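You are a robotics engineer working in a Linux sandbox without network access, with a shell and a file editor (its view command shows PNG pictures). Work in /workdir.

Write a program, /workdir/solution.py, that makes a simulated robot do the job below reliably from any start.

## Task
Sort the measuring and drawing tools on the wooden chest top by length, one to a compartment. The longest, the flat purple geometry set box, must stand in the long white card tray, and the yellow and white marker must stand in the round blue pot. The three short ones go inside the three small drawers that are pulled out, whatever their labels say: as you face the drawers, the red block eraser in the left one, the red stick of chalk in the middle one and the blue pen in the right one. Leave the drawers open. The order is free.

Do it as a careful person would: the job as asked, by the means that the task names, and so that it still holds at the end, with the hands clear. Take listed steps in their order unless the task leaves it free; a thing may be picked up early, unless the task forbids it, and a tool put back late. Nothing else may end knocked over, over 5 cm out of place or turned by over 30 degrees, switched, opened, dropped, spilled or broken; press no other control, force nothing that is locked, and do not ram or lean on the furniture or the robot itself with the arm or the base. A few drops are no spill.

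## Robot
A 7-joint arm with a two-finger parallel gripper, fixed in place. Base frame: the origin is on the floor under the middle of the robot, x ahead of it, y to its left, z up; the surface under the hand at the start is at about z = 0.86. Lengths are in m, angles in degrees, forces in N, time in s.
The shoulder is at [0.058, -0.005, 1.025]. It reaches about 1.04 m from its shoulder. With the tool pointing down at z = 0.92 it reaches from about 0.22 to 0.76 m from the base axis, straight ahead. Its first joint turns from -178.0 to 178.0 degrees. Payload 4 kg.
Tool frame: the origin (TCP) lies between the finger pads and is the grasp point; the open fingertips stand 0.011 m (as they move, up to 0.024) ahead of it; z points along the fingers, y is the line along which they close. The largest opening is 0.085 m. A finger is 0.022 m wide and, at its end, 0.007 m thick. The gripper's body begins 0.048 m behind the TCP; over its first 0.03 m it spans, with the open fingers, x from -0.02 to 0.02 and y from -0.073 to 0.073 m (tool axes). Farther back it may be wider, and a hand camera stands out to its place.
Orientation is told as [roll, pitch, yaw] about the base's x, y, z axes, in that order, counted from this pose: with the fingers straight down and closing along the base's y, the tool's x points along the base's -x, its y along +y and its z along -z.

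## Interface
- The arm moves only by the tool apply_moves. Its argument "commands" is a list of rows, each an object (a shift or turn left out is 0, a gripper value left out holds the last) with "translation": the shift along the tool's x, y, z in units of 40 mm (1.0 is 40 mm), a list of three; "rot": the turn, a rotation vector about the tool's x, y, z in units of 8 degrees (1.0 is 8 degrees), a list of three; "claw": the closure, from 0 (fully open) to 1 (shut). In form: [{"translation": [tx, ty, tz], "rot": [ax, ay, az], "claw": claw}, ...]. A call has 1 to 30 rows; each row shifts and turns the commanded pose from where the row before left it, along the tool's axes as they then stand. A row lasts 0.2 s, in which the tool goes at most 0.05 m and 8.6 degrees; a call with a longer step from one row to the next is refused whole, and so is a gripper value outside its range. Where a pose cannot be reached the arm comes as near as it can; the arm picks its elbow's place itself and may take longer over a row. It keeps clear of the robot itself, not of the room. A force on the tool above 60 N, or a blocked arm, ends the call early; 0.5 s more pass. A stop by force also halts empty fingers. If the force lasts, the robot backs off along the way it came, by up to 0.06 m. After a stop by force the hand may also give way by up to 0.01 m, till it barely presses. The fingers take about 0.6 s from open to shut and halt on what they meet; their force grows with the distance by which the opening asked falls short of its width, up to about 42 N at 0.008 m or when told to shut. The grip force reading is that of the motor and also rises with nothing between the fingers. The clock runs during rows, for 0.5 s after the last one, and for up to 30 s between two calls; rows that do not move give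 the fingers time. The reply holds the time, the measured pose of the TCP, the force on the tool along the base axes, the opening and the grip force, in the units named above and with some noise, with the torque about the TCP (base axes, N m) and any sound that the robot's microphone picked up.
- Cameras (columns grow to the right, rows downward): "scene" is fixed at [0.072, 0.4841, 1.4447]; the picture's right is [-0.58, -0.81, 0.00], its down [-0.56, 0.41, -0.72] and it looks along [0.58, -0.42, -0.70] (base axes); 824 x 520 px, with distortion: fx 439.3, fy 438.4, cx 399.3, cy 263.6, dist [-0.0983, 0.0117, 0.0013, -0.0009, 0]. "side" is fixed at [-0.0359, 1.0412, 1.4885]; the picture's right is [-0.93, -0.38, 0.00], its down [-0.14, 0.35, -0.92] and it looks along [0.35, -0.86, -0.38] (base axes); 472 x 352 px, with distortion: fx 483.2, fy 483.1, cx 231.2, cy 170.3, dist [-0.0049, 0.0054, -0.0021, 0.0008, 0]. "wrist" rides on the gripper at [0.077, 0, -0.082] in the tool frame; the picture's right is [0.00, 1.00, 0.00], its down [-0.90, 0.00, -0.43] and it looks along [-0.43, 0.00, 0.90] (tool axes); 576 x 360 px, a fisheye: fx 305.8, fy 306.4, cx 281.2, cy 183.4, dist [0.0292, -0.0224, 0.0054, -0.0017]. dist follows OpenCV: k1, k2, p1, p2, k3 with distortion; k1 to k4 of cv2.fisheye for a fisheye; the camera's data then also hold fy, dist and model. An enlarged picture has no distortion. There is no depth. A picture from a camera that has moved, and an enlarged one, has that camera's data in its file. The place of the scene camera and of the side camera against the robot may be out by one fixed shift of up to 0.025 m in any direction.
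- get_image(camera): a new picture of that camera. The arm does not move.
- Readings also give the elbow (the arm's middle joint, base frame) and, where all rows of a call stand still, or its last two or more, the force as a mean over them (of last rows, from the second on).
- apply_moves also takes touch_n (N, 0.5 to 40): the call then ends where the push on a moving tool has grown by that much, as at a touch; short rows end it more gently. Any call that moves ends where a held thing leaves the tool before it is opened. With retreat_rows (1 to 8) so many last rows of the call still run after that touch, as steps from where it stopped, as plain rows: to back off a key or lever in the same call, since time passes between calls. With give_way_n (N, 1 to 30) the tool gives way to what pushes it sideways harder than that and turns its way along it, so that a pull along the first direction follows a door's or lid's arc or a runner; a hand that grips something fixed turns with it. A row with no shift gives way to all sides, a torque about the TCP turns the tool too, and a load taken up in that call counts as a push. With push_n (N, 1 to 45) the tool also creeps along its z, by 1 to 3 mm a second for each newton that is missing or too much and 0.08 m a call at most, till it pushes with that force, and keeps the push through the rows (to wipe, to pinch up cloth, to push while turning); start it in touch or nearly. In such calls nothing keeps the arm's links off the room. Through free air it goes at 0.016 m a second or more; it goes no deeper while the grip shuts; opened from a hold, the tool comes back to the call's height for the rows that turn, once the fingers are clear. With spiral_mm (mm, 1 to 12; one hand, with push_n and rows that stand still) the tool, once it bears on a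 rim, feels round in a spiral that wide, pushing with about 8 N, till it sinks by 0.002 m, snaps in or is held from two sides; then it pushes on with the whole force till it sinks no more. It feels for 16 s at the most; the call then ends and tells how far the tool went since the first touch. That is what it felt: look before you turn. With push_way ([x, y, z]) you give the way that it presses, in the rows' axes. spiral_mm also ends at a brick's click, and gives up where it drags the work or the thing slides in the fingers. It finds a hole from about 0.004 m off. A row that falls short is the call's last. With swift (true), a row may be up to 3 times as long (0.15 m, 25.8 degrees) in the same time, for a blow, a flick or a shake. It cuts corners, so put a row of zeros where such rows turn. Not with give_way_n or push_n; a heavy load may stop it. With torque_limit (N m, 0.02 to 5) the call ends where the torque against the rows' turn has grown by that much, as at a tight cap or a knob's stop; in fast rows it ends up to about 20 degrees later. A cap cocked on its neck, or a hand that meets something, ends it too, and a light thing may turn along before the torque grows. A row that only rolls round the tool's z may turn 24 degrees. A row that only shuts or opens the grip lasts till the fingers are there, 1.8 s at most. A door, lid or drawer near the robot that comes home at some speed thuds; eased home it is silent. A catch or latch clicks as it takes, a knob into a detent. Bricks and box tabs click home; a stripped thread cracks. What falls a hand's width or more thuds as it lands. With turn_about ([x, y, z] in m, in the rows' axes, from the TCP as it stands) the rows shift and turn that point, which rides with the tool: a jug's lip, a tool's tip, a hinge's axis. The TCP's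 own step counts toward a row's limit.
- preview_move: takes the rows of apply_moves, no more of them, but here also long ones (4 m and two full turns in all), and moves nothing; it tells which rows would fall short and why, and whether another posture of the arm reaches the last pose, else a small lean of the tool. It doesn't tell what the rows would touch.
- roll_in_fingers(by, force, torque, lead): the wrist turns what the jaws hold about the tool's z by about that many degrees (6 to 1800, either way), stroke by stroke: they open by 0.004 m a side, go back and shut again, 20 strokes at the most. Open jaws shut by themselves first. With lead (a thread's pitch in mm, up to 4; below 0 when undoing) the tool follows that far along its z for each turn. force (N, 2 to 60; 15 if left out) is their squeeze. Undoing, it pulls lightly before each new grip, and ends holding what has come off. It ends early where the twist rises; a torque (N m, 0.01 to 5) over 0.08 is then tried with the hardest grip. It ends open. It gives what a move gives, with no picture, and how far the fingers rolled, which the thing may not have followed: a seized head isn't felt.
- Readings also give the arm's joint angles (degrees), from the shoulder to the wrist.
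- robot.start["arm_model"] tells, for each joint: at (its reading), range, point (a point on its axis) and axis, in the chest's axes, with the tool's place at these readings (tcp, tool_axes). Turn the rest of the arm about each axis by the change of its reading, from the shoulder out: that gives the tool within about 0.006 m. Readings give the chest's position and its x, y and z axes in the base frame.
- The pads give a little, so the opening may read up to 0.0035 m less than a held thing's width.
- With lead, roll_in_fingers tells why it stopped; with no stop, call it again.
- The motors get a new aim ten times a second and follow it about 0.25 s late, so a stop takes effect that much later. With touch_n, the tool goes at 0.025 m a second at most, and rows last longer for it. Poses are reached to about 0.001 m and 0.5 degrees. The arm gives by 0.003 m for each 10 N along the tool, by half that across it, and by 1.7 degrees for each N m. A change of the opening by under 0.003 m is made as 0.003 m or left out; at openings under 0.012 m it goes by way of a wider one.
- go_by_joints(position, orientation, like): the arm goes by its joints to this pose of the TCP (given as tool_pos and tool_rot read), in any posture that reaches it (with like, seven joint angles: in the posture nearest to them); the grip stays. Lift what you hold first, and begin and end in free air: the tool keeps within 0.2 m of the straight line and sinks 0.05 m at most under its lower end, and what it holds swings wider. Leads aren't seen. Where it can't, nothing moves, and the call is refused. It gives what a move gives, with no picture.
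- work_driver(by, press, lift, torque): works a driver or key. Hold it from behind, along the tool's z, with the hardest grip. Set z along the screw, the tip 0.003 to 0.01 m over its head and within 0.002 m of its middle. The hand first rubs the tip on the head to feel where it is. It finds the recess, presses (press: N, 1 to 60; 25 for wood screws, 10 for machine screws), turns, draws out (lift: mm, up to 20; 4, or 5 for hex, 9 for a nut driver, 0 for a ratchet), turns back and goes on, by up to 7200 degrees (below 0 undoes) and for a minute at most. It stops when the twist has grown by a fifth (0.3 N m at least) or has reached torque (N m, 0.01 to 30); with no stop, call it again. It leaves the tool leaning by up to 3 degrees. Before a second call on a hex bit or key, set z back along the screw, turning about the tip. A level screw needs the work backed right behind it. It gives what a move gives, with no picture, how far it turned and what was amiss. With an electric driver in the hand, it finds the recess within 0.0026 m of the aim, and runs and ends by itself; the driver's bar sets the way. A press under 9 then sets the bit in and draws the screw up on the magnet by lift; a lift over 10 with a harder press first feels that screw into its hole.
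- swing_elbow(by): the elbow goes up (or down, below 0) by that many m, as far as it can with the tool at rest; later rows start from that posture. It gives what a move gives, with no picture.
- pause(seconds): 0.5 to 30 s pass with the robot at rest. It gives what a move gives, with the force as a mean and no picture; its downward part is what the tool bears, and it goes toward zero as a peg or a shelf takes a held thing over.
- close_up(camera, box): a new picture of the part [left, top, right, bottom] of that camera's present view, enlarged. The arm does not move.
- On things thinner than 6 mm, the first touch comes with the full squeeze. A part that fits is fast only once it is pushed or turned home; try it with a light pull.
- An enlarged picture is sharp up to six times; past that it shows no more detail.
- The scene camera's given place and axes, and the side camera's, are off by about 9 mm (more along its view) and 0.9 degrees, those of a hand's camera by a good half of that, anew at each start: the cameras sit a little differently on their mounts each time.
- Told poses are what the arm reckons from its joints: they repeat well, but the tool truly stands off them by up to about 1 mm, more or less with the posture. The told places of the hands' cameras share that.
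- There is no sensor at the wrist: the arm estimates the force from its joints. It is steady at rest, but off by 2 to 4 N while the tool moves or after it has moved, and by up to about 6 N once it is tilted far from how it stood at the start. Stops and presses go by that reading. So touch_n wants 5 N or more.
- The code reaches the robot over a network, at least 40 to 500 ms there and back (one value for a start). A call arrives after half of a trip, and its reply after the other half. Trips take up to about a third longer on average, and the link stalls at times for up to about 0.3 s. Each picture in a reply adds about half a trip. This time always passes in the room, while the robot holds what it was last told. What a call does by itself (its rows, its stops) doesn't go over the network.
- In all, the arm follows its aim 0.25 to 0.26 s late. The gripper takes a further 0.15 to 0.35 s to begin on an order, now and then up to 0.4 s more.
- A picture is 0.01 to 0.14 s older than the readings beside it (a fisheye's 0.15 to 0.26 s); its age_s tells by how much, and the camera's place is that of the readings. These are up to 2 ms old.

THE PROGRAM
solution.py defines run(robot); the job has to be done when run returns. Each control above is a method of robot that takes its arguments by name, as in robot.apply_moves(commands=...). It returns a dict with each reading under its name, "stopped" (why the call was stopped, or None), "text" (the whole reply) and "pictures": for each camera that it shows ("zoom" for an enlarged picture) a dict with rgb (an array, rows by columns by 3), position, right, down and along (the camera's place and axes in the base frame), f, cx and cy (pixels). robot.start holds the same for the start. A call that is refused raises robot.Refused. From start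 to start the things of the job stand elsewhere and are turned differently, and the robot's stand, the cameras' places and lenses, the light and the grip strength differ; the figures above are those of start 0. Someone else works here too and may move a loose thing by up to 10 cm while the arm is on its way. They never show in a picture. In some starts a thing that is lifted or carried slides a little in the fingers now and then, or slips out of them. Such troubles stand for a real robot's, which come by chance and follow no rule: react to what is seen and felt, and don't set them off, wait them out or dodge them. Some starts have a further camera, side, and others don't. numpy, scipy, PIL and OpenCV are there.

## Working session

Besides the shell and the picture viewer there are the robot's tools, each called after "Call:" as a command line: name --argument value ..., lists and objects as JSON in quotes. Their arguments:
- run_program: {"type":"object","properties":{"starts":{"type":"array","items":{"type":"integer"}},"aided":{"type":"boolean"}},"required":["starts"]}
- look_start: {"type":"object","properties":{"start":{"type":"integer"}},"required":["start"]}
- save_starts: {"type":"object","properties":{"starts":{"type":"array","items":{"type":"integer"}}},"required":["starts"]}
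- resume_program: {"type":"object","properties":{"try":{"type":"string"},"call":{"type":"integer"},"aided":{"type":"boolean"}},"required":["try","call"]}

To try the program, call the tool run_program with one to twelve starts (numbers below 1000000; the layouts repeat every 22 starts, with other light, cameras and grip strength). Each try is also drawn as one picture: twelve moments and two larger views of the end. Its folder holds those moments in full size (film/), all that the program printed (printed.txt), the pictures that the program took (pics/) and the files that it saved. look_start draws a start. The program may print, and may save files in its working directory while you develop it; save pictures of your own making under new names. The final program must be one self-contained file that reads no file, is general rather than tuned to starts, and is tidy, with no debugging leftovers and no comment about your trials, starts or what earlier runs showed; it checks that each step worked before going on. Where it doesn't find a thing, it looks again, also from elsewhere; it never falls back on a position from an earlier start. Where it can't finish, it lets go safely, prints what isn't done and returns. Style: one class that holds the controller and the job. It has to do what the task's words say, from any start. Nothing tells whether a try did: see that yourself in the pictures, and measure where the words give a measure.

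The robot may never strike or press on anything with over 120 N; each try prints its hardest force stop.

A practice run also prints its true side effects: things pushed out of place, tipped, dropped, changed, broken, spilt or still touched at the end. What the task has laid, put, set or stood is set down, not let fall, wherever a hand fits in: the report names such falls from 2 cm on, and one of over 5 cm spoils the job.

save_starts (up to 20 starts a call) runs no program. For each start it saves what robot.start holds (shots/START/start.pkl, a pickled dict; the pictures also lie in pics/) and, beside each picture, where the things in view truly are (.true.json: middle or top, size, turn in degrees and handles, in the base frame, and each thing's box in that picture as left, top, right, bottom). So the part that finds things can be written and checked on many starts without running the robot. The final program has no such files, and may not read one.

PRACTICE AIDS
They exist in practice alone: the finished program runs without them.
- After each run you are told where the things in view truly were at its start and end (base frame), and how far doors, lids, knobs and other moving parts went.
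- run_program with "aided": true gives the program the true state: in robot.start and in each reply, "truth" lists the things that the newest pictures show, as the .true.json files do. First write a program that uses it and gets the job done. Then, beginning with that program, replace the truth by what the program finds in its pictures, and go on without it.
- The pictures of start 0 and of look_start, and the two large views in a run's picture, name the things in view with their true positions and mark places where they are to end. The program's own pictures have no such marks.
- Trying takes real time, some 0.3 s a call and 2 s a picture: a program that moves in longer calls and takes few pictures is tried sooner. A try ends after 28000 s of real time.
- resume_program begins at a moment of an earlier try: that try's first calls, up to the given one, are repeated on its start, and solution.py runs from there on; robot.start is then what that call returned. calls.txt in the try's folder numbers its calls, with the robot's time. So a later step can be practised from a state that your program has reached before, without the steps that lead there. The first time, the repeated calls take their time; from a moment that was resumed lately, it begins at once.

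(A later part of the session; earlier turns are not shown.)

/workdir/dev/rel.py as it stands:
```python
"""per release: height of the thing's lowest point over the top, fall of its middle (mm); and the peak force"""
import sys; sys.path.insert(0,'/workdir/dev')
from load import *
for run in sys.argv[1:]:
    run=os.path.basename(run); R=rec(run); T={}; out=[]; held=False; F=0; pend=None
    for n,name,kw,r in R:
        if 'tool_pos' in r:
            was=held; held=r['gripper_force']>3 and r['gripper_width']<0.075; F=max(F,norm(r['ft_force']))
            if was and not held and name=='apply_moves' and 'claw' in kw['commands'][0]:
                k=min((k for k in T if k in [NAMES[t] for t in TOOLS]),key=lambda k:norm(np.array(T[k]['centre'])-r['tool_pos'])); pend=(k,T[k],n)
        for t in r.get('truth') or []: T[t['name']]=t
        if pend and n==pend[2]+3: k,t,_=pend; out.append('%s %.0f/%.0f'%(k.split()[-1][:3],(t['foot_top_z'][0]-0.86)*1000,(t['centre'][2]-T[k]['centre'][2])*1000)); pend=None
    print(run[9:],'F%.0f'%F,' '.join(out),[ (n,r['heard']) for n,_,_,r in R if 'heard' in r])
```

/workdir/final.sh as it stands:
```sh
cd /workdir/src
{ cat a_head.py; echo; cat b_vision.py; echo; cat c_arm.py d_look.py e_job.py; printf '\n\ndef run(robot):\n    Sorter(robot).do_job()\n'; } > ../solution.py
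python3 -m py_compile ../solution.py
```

Call:
run_program --starts '[122,126,128,130,131,135,141]' --aided true

```text
start 122: the program ran to its end; ended at 621 s after 240 calls; force stops 0; side effects: none; picture: runs/031_start122/film.png
truly, at the start (base frame, m): geometry set middle [0.587, 0.021, 0.872], turned 45.0 degrees; display tray middle [0.665, 0.163, 0.895], turned 118.0 degrees; red chalk middle [0.453, 0.236, 0.865], turned -81.0 degrees; red pompom drawer top [0.508, 0.463, 0.871], turned -45.0 degrees; red eraser middle [0.342, 0.388, 0.865], turned 3.0 degrees; marker middle [0.073, 0.498, 0.866], turned -97.0 degrees; blue pen pot middle [0.178, 0.56, 0.91], turned -56.0 degrees; blue pen middle [0.371, 0.206, 0.864], turned 33.0 degrees; red chalk drawer top [0.597, 0.374, 0.871], turned -45.0 degrees; red eraser drawer middle [0.404, 0.535, 0.888], slid to 0.12 (shut 0.0, open 0.12); red pompom drawer middle [0.493, 0.447, 0.888], slid to 0.12 (shut 0.0, open 0.12); pink eraser drawer middle [0.489, 0.62, 1.188], slid to 0.0 (shut 0.0, open 0.12); yellow eraser drawer middle [0.489, 0.62, 1.113], slid to 0.0 (shut 0.0, open 0.12); white eraser drawer middle [0.489, 0.62, 1.263], slid to 0.0 (shut 0.0, open 0.12); green eraser drawer middle [0.489, 0.62, 1.038], slid to 0.0 (shut 0.0, open 0.12); pink pompom drawer middle [0.577, 0.532, 1.188], slid to 0.0 (shut 0.0, open 0.12)
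truly, at the end (base frame, m): geometry set middle [0.657, 0.179, 0.964], turned 94.0 degrees; display tray middle [0.665, 0.163, 0.895], turned 118.0 degrees; red chalk middle [0.488, 0.444, 0.876], turned -47.0 degrees; red pompom drawer top [0.508, 0.463, 0.871], turned -45.0 degrees; red eraser middle [0.397, 0.526, 0.877], turned -45.0 degrees; red eraser drawer top [0.42, 0.551, 0.871], turned -45.0 degrees; marker middle [0.161, 0.57, 0.938], turned -138.0 degrees; blue pen pot middle [0.178, 0.56, 0.91], turned -56.0 degrees; blue pen middle [0.61, 0.366, 0.876], turned 110.0 degrees; red chalk drawer top [0.597, 0.375, 0.871], turned -45.0 degrees; pink pompom drawer middle [0.577, 0.532, 1.188], slid to 0.0 (shut 0.0, open 0.12); white pompom drawer middle [0.577, 0.532, 1.263], slid to 0.0 (shut 0.0, open 0.12); yellow pompom drawer middle [0.577, 0.532, 1.113], slid to 0.0 (shut 0.0, open 0.12); pink eraser drawer middle [0.489, 0.62, 1.188], slid to 0.0 (shut 0.0, open 0.12); white eraser drawer middle [0.489, 0.62, 1.263], slid to 0.0 (shut 0.0, open 0.12); yellow eraser drawer middle [0.489, 0.62, 1.113], slid to 0.0 (shut 0.0, open 0.12)
truly, parts that move: red eraser drawer slides from 0 (shut) to 120 (open) mm: 120 at the start, 120 to 120 on the way, 120 at the end; red pompom drawer slides from 0 (shut) to 120 (open) mm: 120 at the start, 119.9 to 120 on the way, 119.9 at the end; pink eraser drawer slides from 0 (shut) to 120 (open) mm: 0 at the start, 0 to 0 on the way, 0 at the end; yellow eraser drawer slides from 0 (shut) to 120 (open) mm: 0 at the start, 0 to 0 on the way, 0 at the end; white eraser drawer slides from 0 (shut) to 120 (open) mm: 0 at the start, 0 to 0 on the way, 0 at the end; green eraser drawer slides from 0 (shut) to 120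 (open) mm: 0 at the start, 0 to 0 on the way, 0 at the end; pink pompom drawer slides from 0 (shut) to 120 (open) mm: 0 at the start, 0 to 0 on the way, 0 at the end; yellow pompom drawer slides from 0 (shut) to 120 (open) mm: 0 at the start, 0 to 0 on the way, 0 at the end

start 126: the program ran to its end; ended at 938 s after 409 calls; force stops 0; side effects: none; picture: runs/031_start126/film.png
truly, at the start (base frame, m): geometry set middle [0.587, -0.12, 0.872], turned 45.0 degrees; display tray middle [0.725, 0.019, 0.895], turned 139.0 degrees; red chalk middle [0.477, 0.137, 0.865], turned 36.0 degrees; red pompom drawer top [0.508, 0.321, 0.871], turned -45.0 degrees; red eraser middle [0.368, 0.278, 0.865], turned -142.0 degrees; red eraser drawer top [0.42, 0.41, 0.871], turned -45.0 degrees; marker middle [0.24, 0.492, 0.866], turned 57.0 degrees; blue pen pot middle [0.105, 0.368, 0.91], turned 58.0 degrees; blue pen middle [0.317, 0.178, 0.864], turned -7.0 degrees; red chalk drawer top [0.597, 0.233, 0.871], turned -45.0 degrees; pink peg drawer middle [0.401, 0.567, 1.188], slid to 0.0 (shut 0.0, open 0.12); white peg drawer middle [0.401, 0.567, 1.263], slid to 0.0 (shut 0.0, open 0.12); yellow peg drawer middle [0.401, 0.567, 1.113], slid to 0.0 (shut 0.0, open 0.12); pink bell drawer middle [0.312, 0.655, 1.188], slid to 0.0 (shut 0.0, open 0.12); white bell drawer middle [0.312, 0.655, 1.263], slid to 0.0 (shut 0.0, open 0.12); yellow bell drawer middle [0.312, 0.655, 1.113], slid to 0.0 (shut 0.0, open 0.12)
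truly, at the end (base frame, m): geometry set middle [0.74, 0.006, 0.964], turned -29.0 degrees; display tray middle [0.725, 0.019, 0.895], turned 139.0 degrees; red chalk middle [0.489, 0.303, 0.876], turned -46.0 degrees; red pompom drawer top [0.509, 0.322, 0.871], turned -45.0 degrees; red eraser middle [0.402, 0.39, 0.877], turned -45.0 degrees; red eraser drawer top [0.42, 0.41, 0.871], turned -45.0 degrees; marker middle [0.085, 0.381, 0.938], turned -136.0 degrees; blue pen pot middle [0.105, 0.369, 0.91], turned 58.0 degrees; blue pen middle [0.586, 0.238, 0.876], turned -22.0 degrees; red chalk drawer top [0.597, 0.233, 0.871], turned -45.0 degrees; pink eraser drawer middle [0.489, 0.479, 1.188], slid to 0.0 (shut 0.0, open 0.12); white eraser drawer middle [0.489, 0.479, 1.263], slid to 0.0 (shut 0.0, open 0.12); yellow eraser drawer middle [0.489, 0.479, 1.113], slid to 0.0 (shut 0.0, open 0.12); pink peg drawer middle [0.401, 0.567, 1.188], slid to 0.0 (shut 0.0, open 0.12); white peg drawer middle [0.401, 0.567, 1.263], slid to 0.0 (shut 0.0, open 0.12); pink pompom drawer middle [0.577, 0.39, 1.188], slid to 0.0 (shut 0.0, open 0.12)
truly, parts that move: pink peg drawer slides from 0 (shut) to 120 (open) mm: 0 at the start, 0 to 0 on the way, 0 at the end; white peg drawer slides from 0 (shut) to 120 (open) mm: 0 at the start, 0 to 0 on the way, 0 at the end; yellow peg drawer slides from 0 (shut) to 120 (open) mm: 0 at the start, 0 to 0 on the way, 0 at the end; pink bell drawer slides from 0 (shut) to 120 (open) mm: 0 at the start, 0 to 0 on the way, 0 at the end; white bell drawer slides from 0 (shut) to 120 (open) mm: 0 at the start, 0 to 0 on the way, 0 at the end; yellow bell drawer slides from 0 (shut) to 120 (open) mm: 0 at the start, 0 to 0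 on the way, 0 at the end; pink pompom drawer slides from 0 (shut) to 120 (open) mm: 0 at the start, 0 to 0 on the way, 0 at the end; yellow pompom drawer slides from 0 (shut) to 120 (open) mm: 0 at the start, 0 to 0 on the way, 0 at the end
Trying again: the pen is not where it was.
Trying again: the pen slipped out of the fingers.
Trying again: the marker slipped out of the fingers.
Trying again: the marker slipped out of the fingers.
Skipping a look: there is no clear route for the arm.

start 128: the program ran to its end; ended at 687 s after 290 calls; force stops 0; side effects: none; picture: runs/031_start128/film.png
truly, at the start (base frame, m): geometry set middle [0.587, -0.049, 0.872], turned 45.0 degrees; display tray middle [0.648, 0.101, 0.895], turned -49.0 degrees; red chalk middle [0.472, 0.214, 0.865], turned 130.0 degrees; red pompom drawer top [0.508, 0.392, 0.871], turned -45.0 degrees; red eraser middle [0.35, 0.335, 0.865], turned 19.0 degrees; red eraser drawer top [0.42, 0.48, 0.871], turned -45.0 degrees; marker middle [0.223, 0.343, 0.866], turned -141.0 degrees; blue pen pot middle [0.057, 0.45, 0.91], turned 101.0 degrees; blue pen middle [0.37, 0.197, 0.864], turned 115.0 degrees; red chalk drawer top [0.597, 0.304, 0.871], turned -45.0 degrees; pink peg drawer middle [0.401, 0.638, 1.188], slid to 0.0 (shut 0.0, open 0.12); white peg drawer middle [0.401, 0.638, 1.263], slid to 0.0 (shut 0.0, open 0.12); pink eraser drawer middle [0.489, 0.549, 1.188], slid to 0.0 (shut 0.0, open 0.12); yellow peg drawer middle [0.401, 0.638, 1.113], slid to 0.0 (shut 0.0, open 0.12); white eraser drawer middle [0.489, 0.549, 1.263], slid to 0.0 (shut 0.0, open 0.12); yellow eraser drawer middle [0.489, 0.549, 1.113], slid to 0.0 (shut 0.0, open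 0.12)
truly, at the end (base frame, m): geometry set middle [0.649, 0.099, 0.964], turned -37.0 degrees; display tray middle [0.648, 0.101, 0.895], turned -49.0 degrees; red chalk middle [0.491, 0.371, 0.876], turned 135.0 degrees; red pompom drawer top [0.508, 0.392, 0.871], turned -45.0 degrees; red eraser middle [0.402, 0.46, 0.877], turned -45.0 degrees; red eraser drawer top [0.421, 0.481, 0.871], turned -45.0 degrees; marker middle [0.04, 0.462, 0.937], turned 44.0 degrees; blue pen pot middle [0.057, 0.451, 0.91], turned 101.0 degrees; blue pen middle [0.586, 0.306, 0.876], turned -21.0 degrees; red chalk drawer top [0.597, 0.304, 0.871], turned -45.0 degrees; pink eraser drawer middle [0.489, 0.549, 1.188], slid to 0.0 (shut 0.0, open 0.12); white eraser drawer middle [0.489, 0.549, 1.263], slid to 0.0 (shut 0.0, open 0.12); yellow eraser drawer middle [0.489, 0.549, 1.113], slid to 0.0 (shut 0.0, open 0.12); pink pompom drawer middle [0.577, 0.461, 1.188], slid to 0.0 (shut 0.0, open 0.12); white pompom drawer middle [0.577, 0.461, 1.263], slid to 0.0 (shut 0.0, open 0.12); yellow pompom drawer middle [0.577, 0.461, 1.113], slid to 0.0 (shut 0.0, open 0.12)
truly, parts that move: pink peg drawer slides from 0 (shut) to 120 (open) mm: 0 at the start, 0 to 0 on the way, 0 at the end; white peg drawer slides from 0 (shut) to 120 (open) mm: 0 at the start, 0 to 0 on the way, 0 at the end; pink eraser drawer slides from 0 (shut) to 120 (open) mm: 0 at the start, 0 to 0 on the way, 0 at the end; yellow peg drawer slides from 0 (shut) to 120 (open) mm: 0 at the start, 0 to 0 on the way, 0 at the end; white eraser drawer slides from 0 (shut) to 120 (open) mm: 0 at the start, 0 to 0 on the way, 0 at the end; yellow eraser drawer slides from 0 (shut) to 120 (open) mm: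 0 at the start, 0 to 0 on the way, 0 at the end; pink pompom drawer slides from 0 (shut) to 120 (open) mm: 0 at the start, 0 to 0 on the way, 0 at the end; yellow pompom drawer slides from 0 (shut) to 120 (open) mm: 0 at the start, 0 to 0 on the way, 0 at the end
Trying again: the eraser is not where it was.
Skipping a look: there is no clear route for the arm.

start 130: the program ran to its end; ended at 838 s after 336 calls; force stops 0; side effects: none; picture: runs/031_start130/film.png
truly, at the start (base frame, m): geometry set middle [0.552, -0.085, 0.872], turned 45.0 degrees; display tray middle [0.669, 0.043, 0.895], turned 173.0 degrees; red chalk middle [0.453, 0.185, 0.865], turned 70.0 degrees; red pompom drawer top [0.473, 0.357, 0.871], turned -45.0 degrees; red eraser middle [0.385, 0.237, 0.865], turned -50.0 degrees; red eraser drawer top [0.385, 0.445, 0.871], turned -45.0 degrees; marker middle [0.201, 0.361, 0.866], turned -1.0 degrees; blue pen pot middle [0.015, 0.426, 0.91], turned -91.0 degrees; blue pen middle [0.366, 0.172, 0.864], turned -136.0 degrees; red chalk drawer top [0.561, 0.268, 0.871], turned -45.0 degrees; pink magnet drawer middle [0.719, 0.249, 1.188], slid to 0.0 (shut 0.0, open 0.12); pink chalk drawer middle [0.63, 0.337, 1.188], slid to 0.0 (shut 0.0, open 0.12); white magnet drawer middle [0.719, 0.249, 1.263], slid to 0.0 (shut 0.0, open 0.12); white chalk drawer middle [0.63, 0.337, 1.263], slid to 0.0 (shut 0.0, open 0.12); yellow magnet drawer middle [0.719, 0.249, 1.113], slid to 0.0 (shut 0.0, open 0.12); yellow chalk drawer middle [0.63, 0.337, 1.113], slid to 0.0 (shut 0.0, open 0.12)
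truly, at the end (base frame, m): geometry set middle [0.668, 0.041, 0.964], turned -32.0 degrees; display tray middle [0.669, 0.043, 0.895], turned 173.0 degrees; red chalk middle [0.458, 0.34, 0.876], turned 136.0 degrees; red pompom drawer top [0.473, 0.357, 0.871], turned -45.0 degrees; red eraser middle [0.357, 0.419, 0.877], turned -45.0 degrees; red eraser drawer top [0.385, 0.445, 0.871], turned -45.0 degrees; marker middle [-0.005, 0.436, 0.938], turned 112.0 degrees; blue pen pot middle [0.015, 0.426, 0.91], turned -91.0 degrees; blue pen middle [0.551, 0.277, 0.876], turned 159.0 degrees; red chalk drawer top [0.562, 0.268, 0.871], turned -45.0 degrees; pink eraser drawer middle [0.454, 0.514, 1.188], slid to 0.0 (shut 0.0, open 0.12); white eraser drawer middle [0.454, 0.514, 1.263], slid to 0.0 (shut 0.0, open 0.12); pink pompom drawer middle [0.542, 0.426, 1.188], slid to 0.0 (shut 0.0, open 0.12); yellow eraser drawer middle [0.454, 0.514, 1.113], slid to 0.0 (shut 0.0, open 0.12); white pompom drawer middle [0.542, 0.426, 1.263], slid to 0.0 (shut 0.0, open 0.12); yellow pompom drawer middle [0.542, 0.426, 1.113], slid to 0.0 (shut 0.0, open 0.12)
truly, parts that move: pink magnet drawer slides from 0 (shut) to 120 (open) mm: 0 at the start, 0 to 0 on the way, 0 at the end; pink chalk drawer slides from 0 (shut) to 120 (open) mm: 0 at the start, 0 to 0 on the way, 0 at the end; white magnet drawer slides from 0 (shut) to 120 (open) mm: 0 at the start, 0 to 0 on the way, 0 at the end; white chalk drawer slides from 0 (shut) to 120 (open) mm: 0 at the start, 0 to 0 on the way, 0 at the end; yellow magnet drawer slides from 0 (shut) to 120 (open) mm: 0 at the start, 0 to 0 on the way, 0 at the end; yellow chalk drawer slides from 0 (shut) to 120 (open) mm: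 0 at the start, 0 to 0 on the way, 0 at the end; red chalk drawer slides from 0 (shut) to 120 (open) mm: 120 at the start, 119.9 to 120 on the way, 119.9 at the end; green chalk drawer slides from 0 (shut) to 120 (open) mm: 0 at the start, 0 to 0 on the way, 0 at the end
Trying again: the chalk is not where it was.
Trying again: the marker is not where it was.
Trying again: the marker slipped out of the fingers.
Skipping a look: the arm left its route (it found no way there; nothing moved).
Skipping a look: there is no clear route for the arm.

start 131: the program ran to its end; ended at 637 s after 274 calls; force stops 0; side effects: none; picture: runs/031_start131/film.png
truly, at the start (base frame, m): geometry set middle [0.552, -0.014, 0.872], turned 45.0 degrees; display tray middle [0.662, 0.136, 0.895], turned 159.0 degrees; red chalk middle [0.42, 0.198, 0.865], turned -118.0 degrees; red pompom drawer top [0.473, 0.427, 0.871], turned -45.0 degrees; red eraser middle [0.359, 0.362, 0.865], turned -112.0 degrees; red eraser drawer top [0.385, 0.516, 0.871], turned -45.0 degrees; marker middle [0.096, 0.366, 0.866], turned -131.0 degrees; blue pen pot middle [0.189, 0.604, 0.91], turned 176.0 degrees; blue pen middle [0.317, 0.238, 0.864], turned 135.0 degrees; red chalk drawer top [0.561, 0.339, 0.871], turned -45.0 degrees; red eraser drawer middle [0.369, 0.5, 0.888], slid to 0.12 (shut 0.0, open 0.12); red pompom drawer middle [0.457, 0.412, 0.888], slid to 0.12 (shut 0.0, open 0.12); pink eraser drawer middle [0.454, 0.585, 1.188], slid to 0.0 (shut 0.0, open 0.12); yellow eraser drawer middle [0.454, 0.585, 1.113], slid to 0.0 (shut 0.0, open 0.12); pink pompom drawer middle [0.542, 0.496, 1.188], slid to 0.0 (shut 0.0, open 0.12); yellow pompom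 drawer middle [0.542, 0.496, 1.113], slid to 0.0 (shut 0.0, open 0.12)
truly, at the end (base frame, m): geometry set middle [0.663, 0.136, 0.964], turned -22.0 degrees; display tray middle [0.662, 0.136, 0.895], turned 159.0 degrees; red chalk middle [0.453, 0.407, 0.876], turned -44.0 degrees; red pompom drawer top [0.473, 0.427, 0.871], turned -45.0 degrees; red eraser middle [0.359, 0.49, 0.877], turned -45.0 degrees; red eraser drawer top [0.385, 0.516, 0.871], turned -45.0 degrees; marker middle [0.195, 0.625, 0.938], turned -24.0 degrees; blue pen pot middle [0.189, 0.604, 0.91], turned 176.0 degrees; blue pen middle [0.566, 0.328, 0.876], turned -69.0 degrees; red chalk drawer top [0.562, 0.339, 0.871], turned -45.0 degrees; pink pompom drawer middle [0.542, 0.496, 1.188], slid to 0.0 (shut 0.0, open 0.12); white pompom drawer middle [0.542, 0.496, 1.263], slid to 0.0 (shut 0.0, open 0.12); pink eraser drawer middle [0.454, 0.585, 1.188], slid to 0.0 (shut 0.0, open 0.12); yellow pompom drawer middle [0.542, 0.496, 1.113], slid to 0.0 (shut 0.0, open 0.12); white eraser drawer middle [0.454, 0.585, 1.263], slid to 0.0 (shut 0.0, open 0.12); yellow eraser drawer middle [0.454, 0.585, 1.113], slid to 0.0 (shut 0.0, open 0.12)
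truly, parts that move: red eraser drawer slides from 0 (shut) to 120 (open) mm: 120 at the start, 120 to 120 on the way, 120 at the end; red pompom drawer slides from 0 (shut) to 120 (open) mm: 120 at the start, 119.9 to 120 on the way, 119.9 at the end; pink eraser drawer slides from 0 (shut) to 120 (open) mm: 0 at the start, 0 to 0 on the way, 0 at the end; yellow eraser drawer slides from 0 (shut) to 120 (open) mm: 0 at the start, 0 to 0 on the way, 0 at the end; pink pompom drawer slides from 0 (shut) to 120 (open) mm: 0 at the start, 0 to 0 on the way, 0 at the end; yellow pompom drawer slides from 0 (shut) to 120 (open) mm: 0 at the start, 0 to 0 on the way, 0 at the end; yellow chalk drawer slides from 0 (shut) to 120 (open) mm: 0 at the start, 0 to 0 on the way, 0 at the end; pink chalk drawer slides from 0 (shut) to 120 (open) mm: 0 at the start, 0 to 0 on the way, 0 at the end

start 135: the program ran to its end; ended at 719 s after 314 calls; force stops 0; side effects: none; picture: runs/031_start135/film.png
truly, at the start (base frame, m): geometry set middle [0.587, -0.049, 0.872], turned 45.0 degrees; display tray middle [0.698, 0.082, 0.895], turned 156.0 degrees; red chalk middle [0.464, 0.178, 0.865], turned 143.0 degrees; red pompom drawer top [0.508, 0.392, 0.871], turned -45.0 degrees; red eraser middle [0.437, 0.27, 0.865], turned 97.0 degrees; red eraser drawer top [0.42, 0.48, 0.871], turned -45.0 degrees; marker middle [0.29, 0.331, 0.866], turned -134.0 degrees; blue pen pot middle [0.189, 0.505, 0.91], turned 54.0 degrees; blue pen middle [0.382, 0.141, 0.864], turned 53.0 degrees; red chalk drawer top [0.597, 0.304, 0.871], turned -45.0 degrees
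truly, at the end (base frame, m): geometry set middle [0.702, 0.083, 0.964], turned -23.0 degrees; display tray middle [0.698, 0.082, 0.895], turned 156.0 degrees; red chalk middle [0.486, 0.375, 0.876], turned -45.0 degrees; red pompom drawer top [0.509, 0.392, 0.871], turned -45.0 degrees; red eraser middle [0.393, 0.456, 0.877], turned 136.0 degrees; red eraser drawer top [0.42, 0.481, 0.871], turned -45.0 degrees; marker middle [0.185, 0.527, 0.938], turned 13.0 degrees; blue pen pot middle [0.189, 0.505, 0.91], turned 54.0 degrees; blue pen middle [0.585, 0.31, 0.876], turned -20.0 degrees; red chalk drawer top [0.597, 0.304, 0.871], turned -45.0 degrees; pink eraser drawer middle [0.489, 0.549, 1.188], slid to 0.0 (shut 0.0, open 0.12); white eraser drawer middle [0.489, 0.549, 1.263], slid to 0.0 (shut 0.0, open 0.12); pink pompom drawer middle [0.577, 0.461, 1.188], slid to 0.0 (shut 0.0, open 0.12); yellow eraser drawer middle [0.489, 0.549, 1.113], slid to 0.0 (shut 0.0, open 0.12); white pompom drawer middle [0.577, 0.461, 1.263], slid to 0.0 (shut 0.0, open 0.12); yellow pompom drawer middle [0.577, 0.461, 1.113], slid to 0.0 (shut 0.0, open 0.12)
truly, parts that move: red chalk drawer slides from 0 (shut) to 120 (open) mm: 120 at the start, 119.8 to 120 on the way, 119.8 at the end; yellow magnet drawer slides from 0 (shut) to 120 (open) mm: 0 at the start, 0 to 0 on the way, 0 at the end; yellow chalk drawer slides from 0 (shut) to 120 (open) mm: 0 at the start, 0 to 0 on the way, 0 at the end; red pompom drawer slides from 0 (shut) to 120 (open) mm: 120 at the start, 119.6 to 120 on the way, 119.6 at the end; pink magnet drawer slides from 0 (shut) to 120 (open) mm: 0 at the start, 0 to 0 on the way, 0 at the end; pink chalk drawer slides from 0 (shut)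 to 120 (open) mm: 0 at the start, 0 to 0 on the way, 0 at the end; green magnet drawer slides from 0 (shut) to 120 (open) mm: 0 at the start, 0 to 0 on the way, 0 at the end; green chalk drawer slides from 0 (shut) to 120 (open) mm: 0 at the start, 0 to 0 on the way, 0 at the end
Trying again: the pen slipped out of the fingers.
Trying again: the marker is not where it was.
Trying again: the marker slipped out of the fingers.

start 141: the program ran to its end; ended at 643 s after 265 calls; force stops 0; side effects: none; picture: runs/031_start141/film.png
truly, at the start (base frame, m): geometry set middle [0.587, -0.049, 0.872], turned 45.0 degrees; display tray middle [0.747, 0.054, 0.895], turned -30.0 degrees; red chalk middle [0.448, 0.162, 0.865], turned 140.0 degrees; red pompom drawer top [0.508, 0.392, 0.871], turned -45.0 degrees; red eraser middle [0.345, 0.337, 0.865], turned -139.0 degrees; red eraser drawer top [0.42, 0.48, 0.871], turned -45.0 degrees; marker middle [0.269, 0.308, 0.866], turned -165.0 degrees; blue pen pot middle [0.186, 0.563, 0.91], turned 34.0 degrees; blue pen middle [0.357, 0.226, 0.864], turned 132.0 degrees; red chalk drawer top [0.597, 0.304, 0.871], turned -45.0 degrees; pink chalk drawer middle [0.666, 0.373, 1.188], slid to 0.0 (shut 0.0, open 0.12); red chalk drawer middle [0.581, 0.288, 0.888], slid to 0.12 (shut 0.0, open 0.12); white chalk drawer middle [0.666, 0.373, 1.263], slid to 0.0 (shut 0.0, open 0.12); yellow chalk drawer middle [0.666, 0.373, 1.113], slid to 0.0 (shut 0.0, open 0.12); pink magnet drawer middle [0.754, 0.284, 1.188], slid to 0.0 (shut 0.0, open 0.12)
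truly, at the end (base frame, m): geometry set middle [0.746, 0.054, 0.964], turned -30.0 degrees; display tray middle [0.747, 0.054, 0.895], turned -30.0 degrees; red chalk middle [0.489, 0.373, 0.876], turned -45.0 degrees; red pompom drawer top [0.508, 0.392, 0.871], turned -45.0 degrees; red eraser middle [0.4, 0.462, 0.877], turned -45.0 degrees; red eraser drawer top [0.42, 0.48, 0.871], turned -45.0 degrees; marker middle [0.174, 0.582, 0.938], turned -135.0 degrees; blue pen pot middle [0.186, 0.563, 0.91], turned 34.0 degrees; blue pen middle [0.586, 0.309, 0.876], turned -21.0 degrees; red chalk drawer top [0.597, 0.304, 0.871], turned -45.0 degrees; pink eraser drawer middle [0.489, 0.549, 1.188], slid to 0.0 (shut 0.0, open 0.12); white eraser drawer middle [0.489, 0.549, 1.263], slid to 0.0 (shut 0.0, open 0.12); pink pompom drawer middle [0.577, 0.461, 1.188], slid to 0.0 (shut 0.0, open 0.12); yellow eraser drawer middle [0.489, 0.549, 1.113], slid to 0.0 (shut 0.0, open 0.12); white pompom drawer middle [0.577, 0.461, 1.263], slid to 0.0 (shut 0.0, open 0.12); yellow pompom drawer middle [0.577, 0.461, 1.113], slid to 0.0 (shut 0.0, open 0.12)
truly, parts that move: pink chalk drawer slides from 0 (shut) to 120 (open) mm: 0 at the start, 0 to 0 on the way, 0 at the end; red chalk drawer slides from 0 (shut) to 120 (open) mm: 120 at the start, 119.9 to 120 on the way, 119.9 at the end; white chalk drawer slides from 0 (shut) to 120 (open) mm: 0 at the start, 0 to 0 on the way, 0 at the end; yellow chalk drawer slides from 0 (shut) to 120 (open) mm: 0 at the start, 0 to 0 on the way, 0 at the end; pink magnet drawer slides from 0 (shut) to 120 (open) mm: 0 at the start, 0 to 0 on the way, 0 at the end; white magnet drawer slides from 0 (shut) to 120 (open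) mm: 0 at the start, 0 to 0 on the way, 0 at the end; white marble drawer slides from 0 (shut) to 120 (open) mm: 0 at the start, 0 to 0 on the way, 0 at the end; black magnet drawer slides from 0 (shut) to 120 (open) mm: 0 at the start, 0 to 0 on the way, 0 at the end
```

```bash
cd /workdir && python3 dev/legs.py runs/031* | head -17; python3 dev/rel.py runs/031* | cut -c1-220; python3 dev/events.py runs/031_start126 runs/031_start130 runs/031_start135 | grep -A1 "left the tool\|^031" | grep -v '^--' | cut -c1-170 | sed 's/  */ /g; s/; the commanded pose is now the meas//'
```

```text
771
[[-123.  -32. -121.   22. -161. -113. -156.]
 [ -78.  -17. -119.   42. -154. -104. -152.]
 [ -65.  -11. -118.   50. -150.  -94. -147.]
 [  70.   69.   22.  130.  100.   97.  149.]
 [  86.   72.   39.  133.  134.  106.  153.]
 [ 123.   77.   83.  139.  149.  114.  154.]]
dev [0.001 0.002 0.005 0.008]
len [ 42.6   71.4  125.33 147.2 ]
low [0.012 0.03  0.097]
flown planned ends dev len low
[[  0.018   0.018   0.026   0.001  49.9     0.334 126.     53.   ]
 [  0.019   0.019   0.035   0.001  39.8     0.192 130.    242.   ]
 [  0.019   0.021   0.034   0.002  48.8     0.237 128.    249.   ]
 [  0.021   0.021   0.043   0.001  40.9     0.181 128.    200.   ]
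 [  0.022   0.022   0.028   0.001  49.8     0.123 131.    146.   ]
 [  0.022   0.022   0.044   0.001  19.2     0.246 126.    305.   ]
122 F13 era 11/0 cha 10/1 pen 11/0 mar 4/1 set 4/0 []
126 F13 era 0/1 era 11/0 cha 9/1 pen 10/0 mar 4/1 set 4/0 [(228, 'thud'), (255, 'thud')]
128 F14 era 11/2 cha 11/0 pen 0/0 pen 11/0 mar 4/2 set 4/0 []
130 F14 era 11/0 cha 10/1 pen 11/0 mar 3/1 set 4/0 []
131 F11 era 0/1 era 11/0 cha 11/0 pen 11/0 mar 4/1 set 4/0 []
135 F13 era 11/0 cha 9/1 pen 11/0 mar 4/1 set 4/0 []
141 F12 era 11/0 cha 11/0 pen 0/0 pen 11/0 mar 4/1 set 4/0 []
031_start126
 #139 t318.9 ap blue pen [-0.271 0.034 0.004] -> [-0.257 -0.062 0.004] -4.0 0 inhand [-10. -1. 111.] [-54. 85. 55.]
 #168 t385.4 (held 1.8) apply_moves stopped in row 7: the held thing left the tool; the commande [-0.264 -0.076 0.103]
 #168 t385.4 ap blue pen [-0.258 -0.062 0.004] -> [-0.251 -0.07 0.004] -2.0 0 inhand [-7. -0. 32.] [40. -4. 92.]
 #228 t531.8 (held 12.3) go_by_joints the held thing left the tool; the commanded pose is now the thud [-0.163 0.297 0.221]
 #228 t531.8 go marker [-0.157 0.305 0.122] -> [-0.201 0.398 0.006] -89.0 122 inhand [-35. -0. 35.] [-78. -60. 220.]
 #255 t592.3 (held 11.7) go_by_joints the held thing left the tool; the commanded pose is now the thud [-0.158 0.357 0.274]
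 #255 t592.3 go marker [-0.217 0.412 0.13 ] -> [-0.19 0.565 0.006] 67.0 0 inhand [-36. -0. 34.] [-13. -8. 341.]
031_start130
 #73 t177.5 ap red chalk [-0.171 -0.107 0.005] -> [-0.165 -0.049 0.005] 71.0 0 inhand [-13. -1. 105.] [40. 28. 16.]
 #204 t507.7 (held 2.3) apply_moves stopped in row 8: the held thing left the tool; the commande [-0.211 0.224 0.116]
 #204 t507.7 ap marker [-0.225 0.196 0.006] -> [-0.243 0.202 0.006] 1.0 0 inhand [-38. -0. 28.] [-19. -6. 115.]
031_start135
 #107 t225.0 (held 1.4) apply_moves stopped in row 5: the held thing left the tool; the commande [-0.283 -0.111 0.065]
 #138 t303.2 ap blue pen HELD24.3 [-0.04 -0.111 0.041] -> [-0.039 -0.112 0.016] -20.0 1 inhand [-7. 1. 31.] [-9. 1. 28.]
 #186 t419.2 (held 2.1) apply_moves stopped in row 9: the held thing left the tool; the commande [-0.256 0.127 0.1 ]
 #186 t419.2 ap marker [-0.292 0.078 0.006] -> [-0.276 0.078 0.006] -130.0 60 inhand [-32. -0. 43.] [ 5. -20. 105.]
```

```bash
cd /workdir && sh final.sh && awk 'length>120{print FILENAME": "FNR}' solution.py; grep -c "truth\|pickle\|open(" solution.py; cp solution.py final_v2.py; diff final_v1.py final_v2.py | grep '^>' | cut -c1-125; tail -5 solution.py
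```

```text
0
> ELBOW_UP = ((-110, -38, -140, 0, -175, -175, -175), (115, 110, 140, 175, 175, 175, 175))  # the joints' ranges in use
> def dip(heights):
>     """How far each row of the tool's heights sinks below both its ends, and below the tall things' tops."""
>     return np.minimum(heights[..., [0, -1]].min(-1), TOP_HEIGHT + 0.16) - heights.min(-1)
> 
> 
>             likely = ndimage.binary_closing(own | (~foreign & (broad == 0)), np.ones((5, 5)))
>             own = own | (ndimage.binary_propagation(own, mask=likely) & view.valid)
>         self.came_by = []  # the last postures of the arm's routes, the latest first
>         """Routes should be short, clear and without a dip, and keep what is held low, over the top and in reach."""
>         tools = self.forward(joints)[0].reshape(count, -1, 4, 4)
>         poses, heights = tools @ (self.in_hand if self.held else np.eye(4)), tools[..., 2, 3]
>         costs += 8 * np.maximum(0, 0.035 - room).sum(1) + 20 * np.maximum(0, dip(heights) - 0.01)
>     def routes(self, goal, balls):
>         """Ever longer routes to the goal; the last ones begin by going back the way the arm came."""
>         if self.held not in HOLDER_OF:
>             yield straight[[0, -1]]
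>             yield from routes[np.argsort(self.route_costs(routes, coarse))]
>         for count in range(len(self.came_by)):
>             yield [self.joints, *self.came_by[:count + 1], goal]
> 
>     def route_to(self, goal):
>         """Postures that lead clear of everything to the goal; they lie close together where room is short."""
>         balls = self.load()
>         margin = min(0.018, self.arm_room(np.array([self.joints, goal]), balls).min() - 0.004)
>         for route in self.routes(goal, balls):
>             legs = [np.linspace(a, b, int(np.abs(b - a).max() / 1.5) + 2) for a, b in zip(route, route[1:])]
>             rooms = [self.arm_room(leg, balls).min() for leg in legs]
>             if min(rooms) > margin and dip(self.forward(np.vstack(legs))[0][:, 2, 3]) < 0.04:
>                 return np.vstack([np.linspace(leg[0], leg[-1], 2 + len(leg) // (40 if room < 0.04 else 100))[1:]
>                                   for leg, room in zip(legs, rooms)])
>         self.came_by = [self.joints, *self.came_by[:15]]
>         for via in self.route_to(plan.joints)[:-1]:
>             if len(views) > 1:
>                 del self.things[name]
>             stages = ((-0.21, over, 8), (-0.106, over, 14), (-0.068, 0.057, 14), (-0.038, 0.049, 2),
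>                       (-0.036, DRAWER_FLOOR, 0))
>             for side, pitch in itertools.product((-1, 1), range(-7, 16)):
>                 yield [poised(name, drawer @ shift(x, side * 0.0115, z), side * 24, pitch + slant)
>                        for x, z, slant in stages], abs(pitch) / 15
>             if self.locate(name, views) and name in TOOLS and not self.lies_flat(name):
>                 self.doubt(name)
                print(f"Not done: the {name} was not seen in its compartment.")


def run(robot):
    Sorter(robot).do_job()
```

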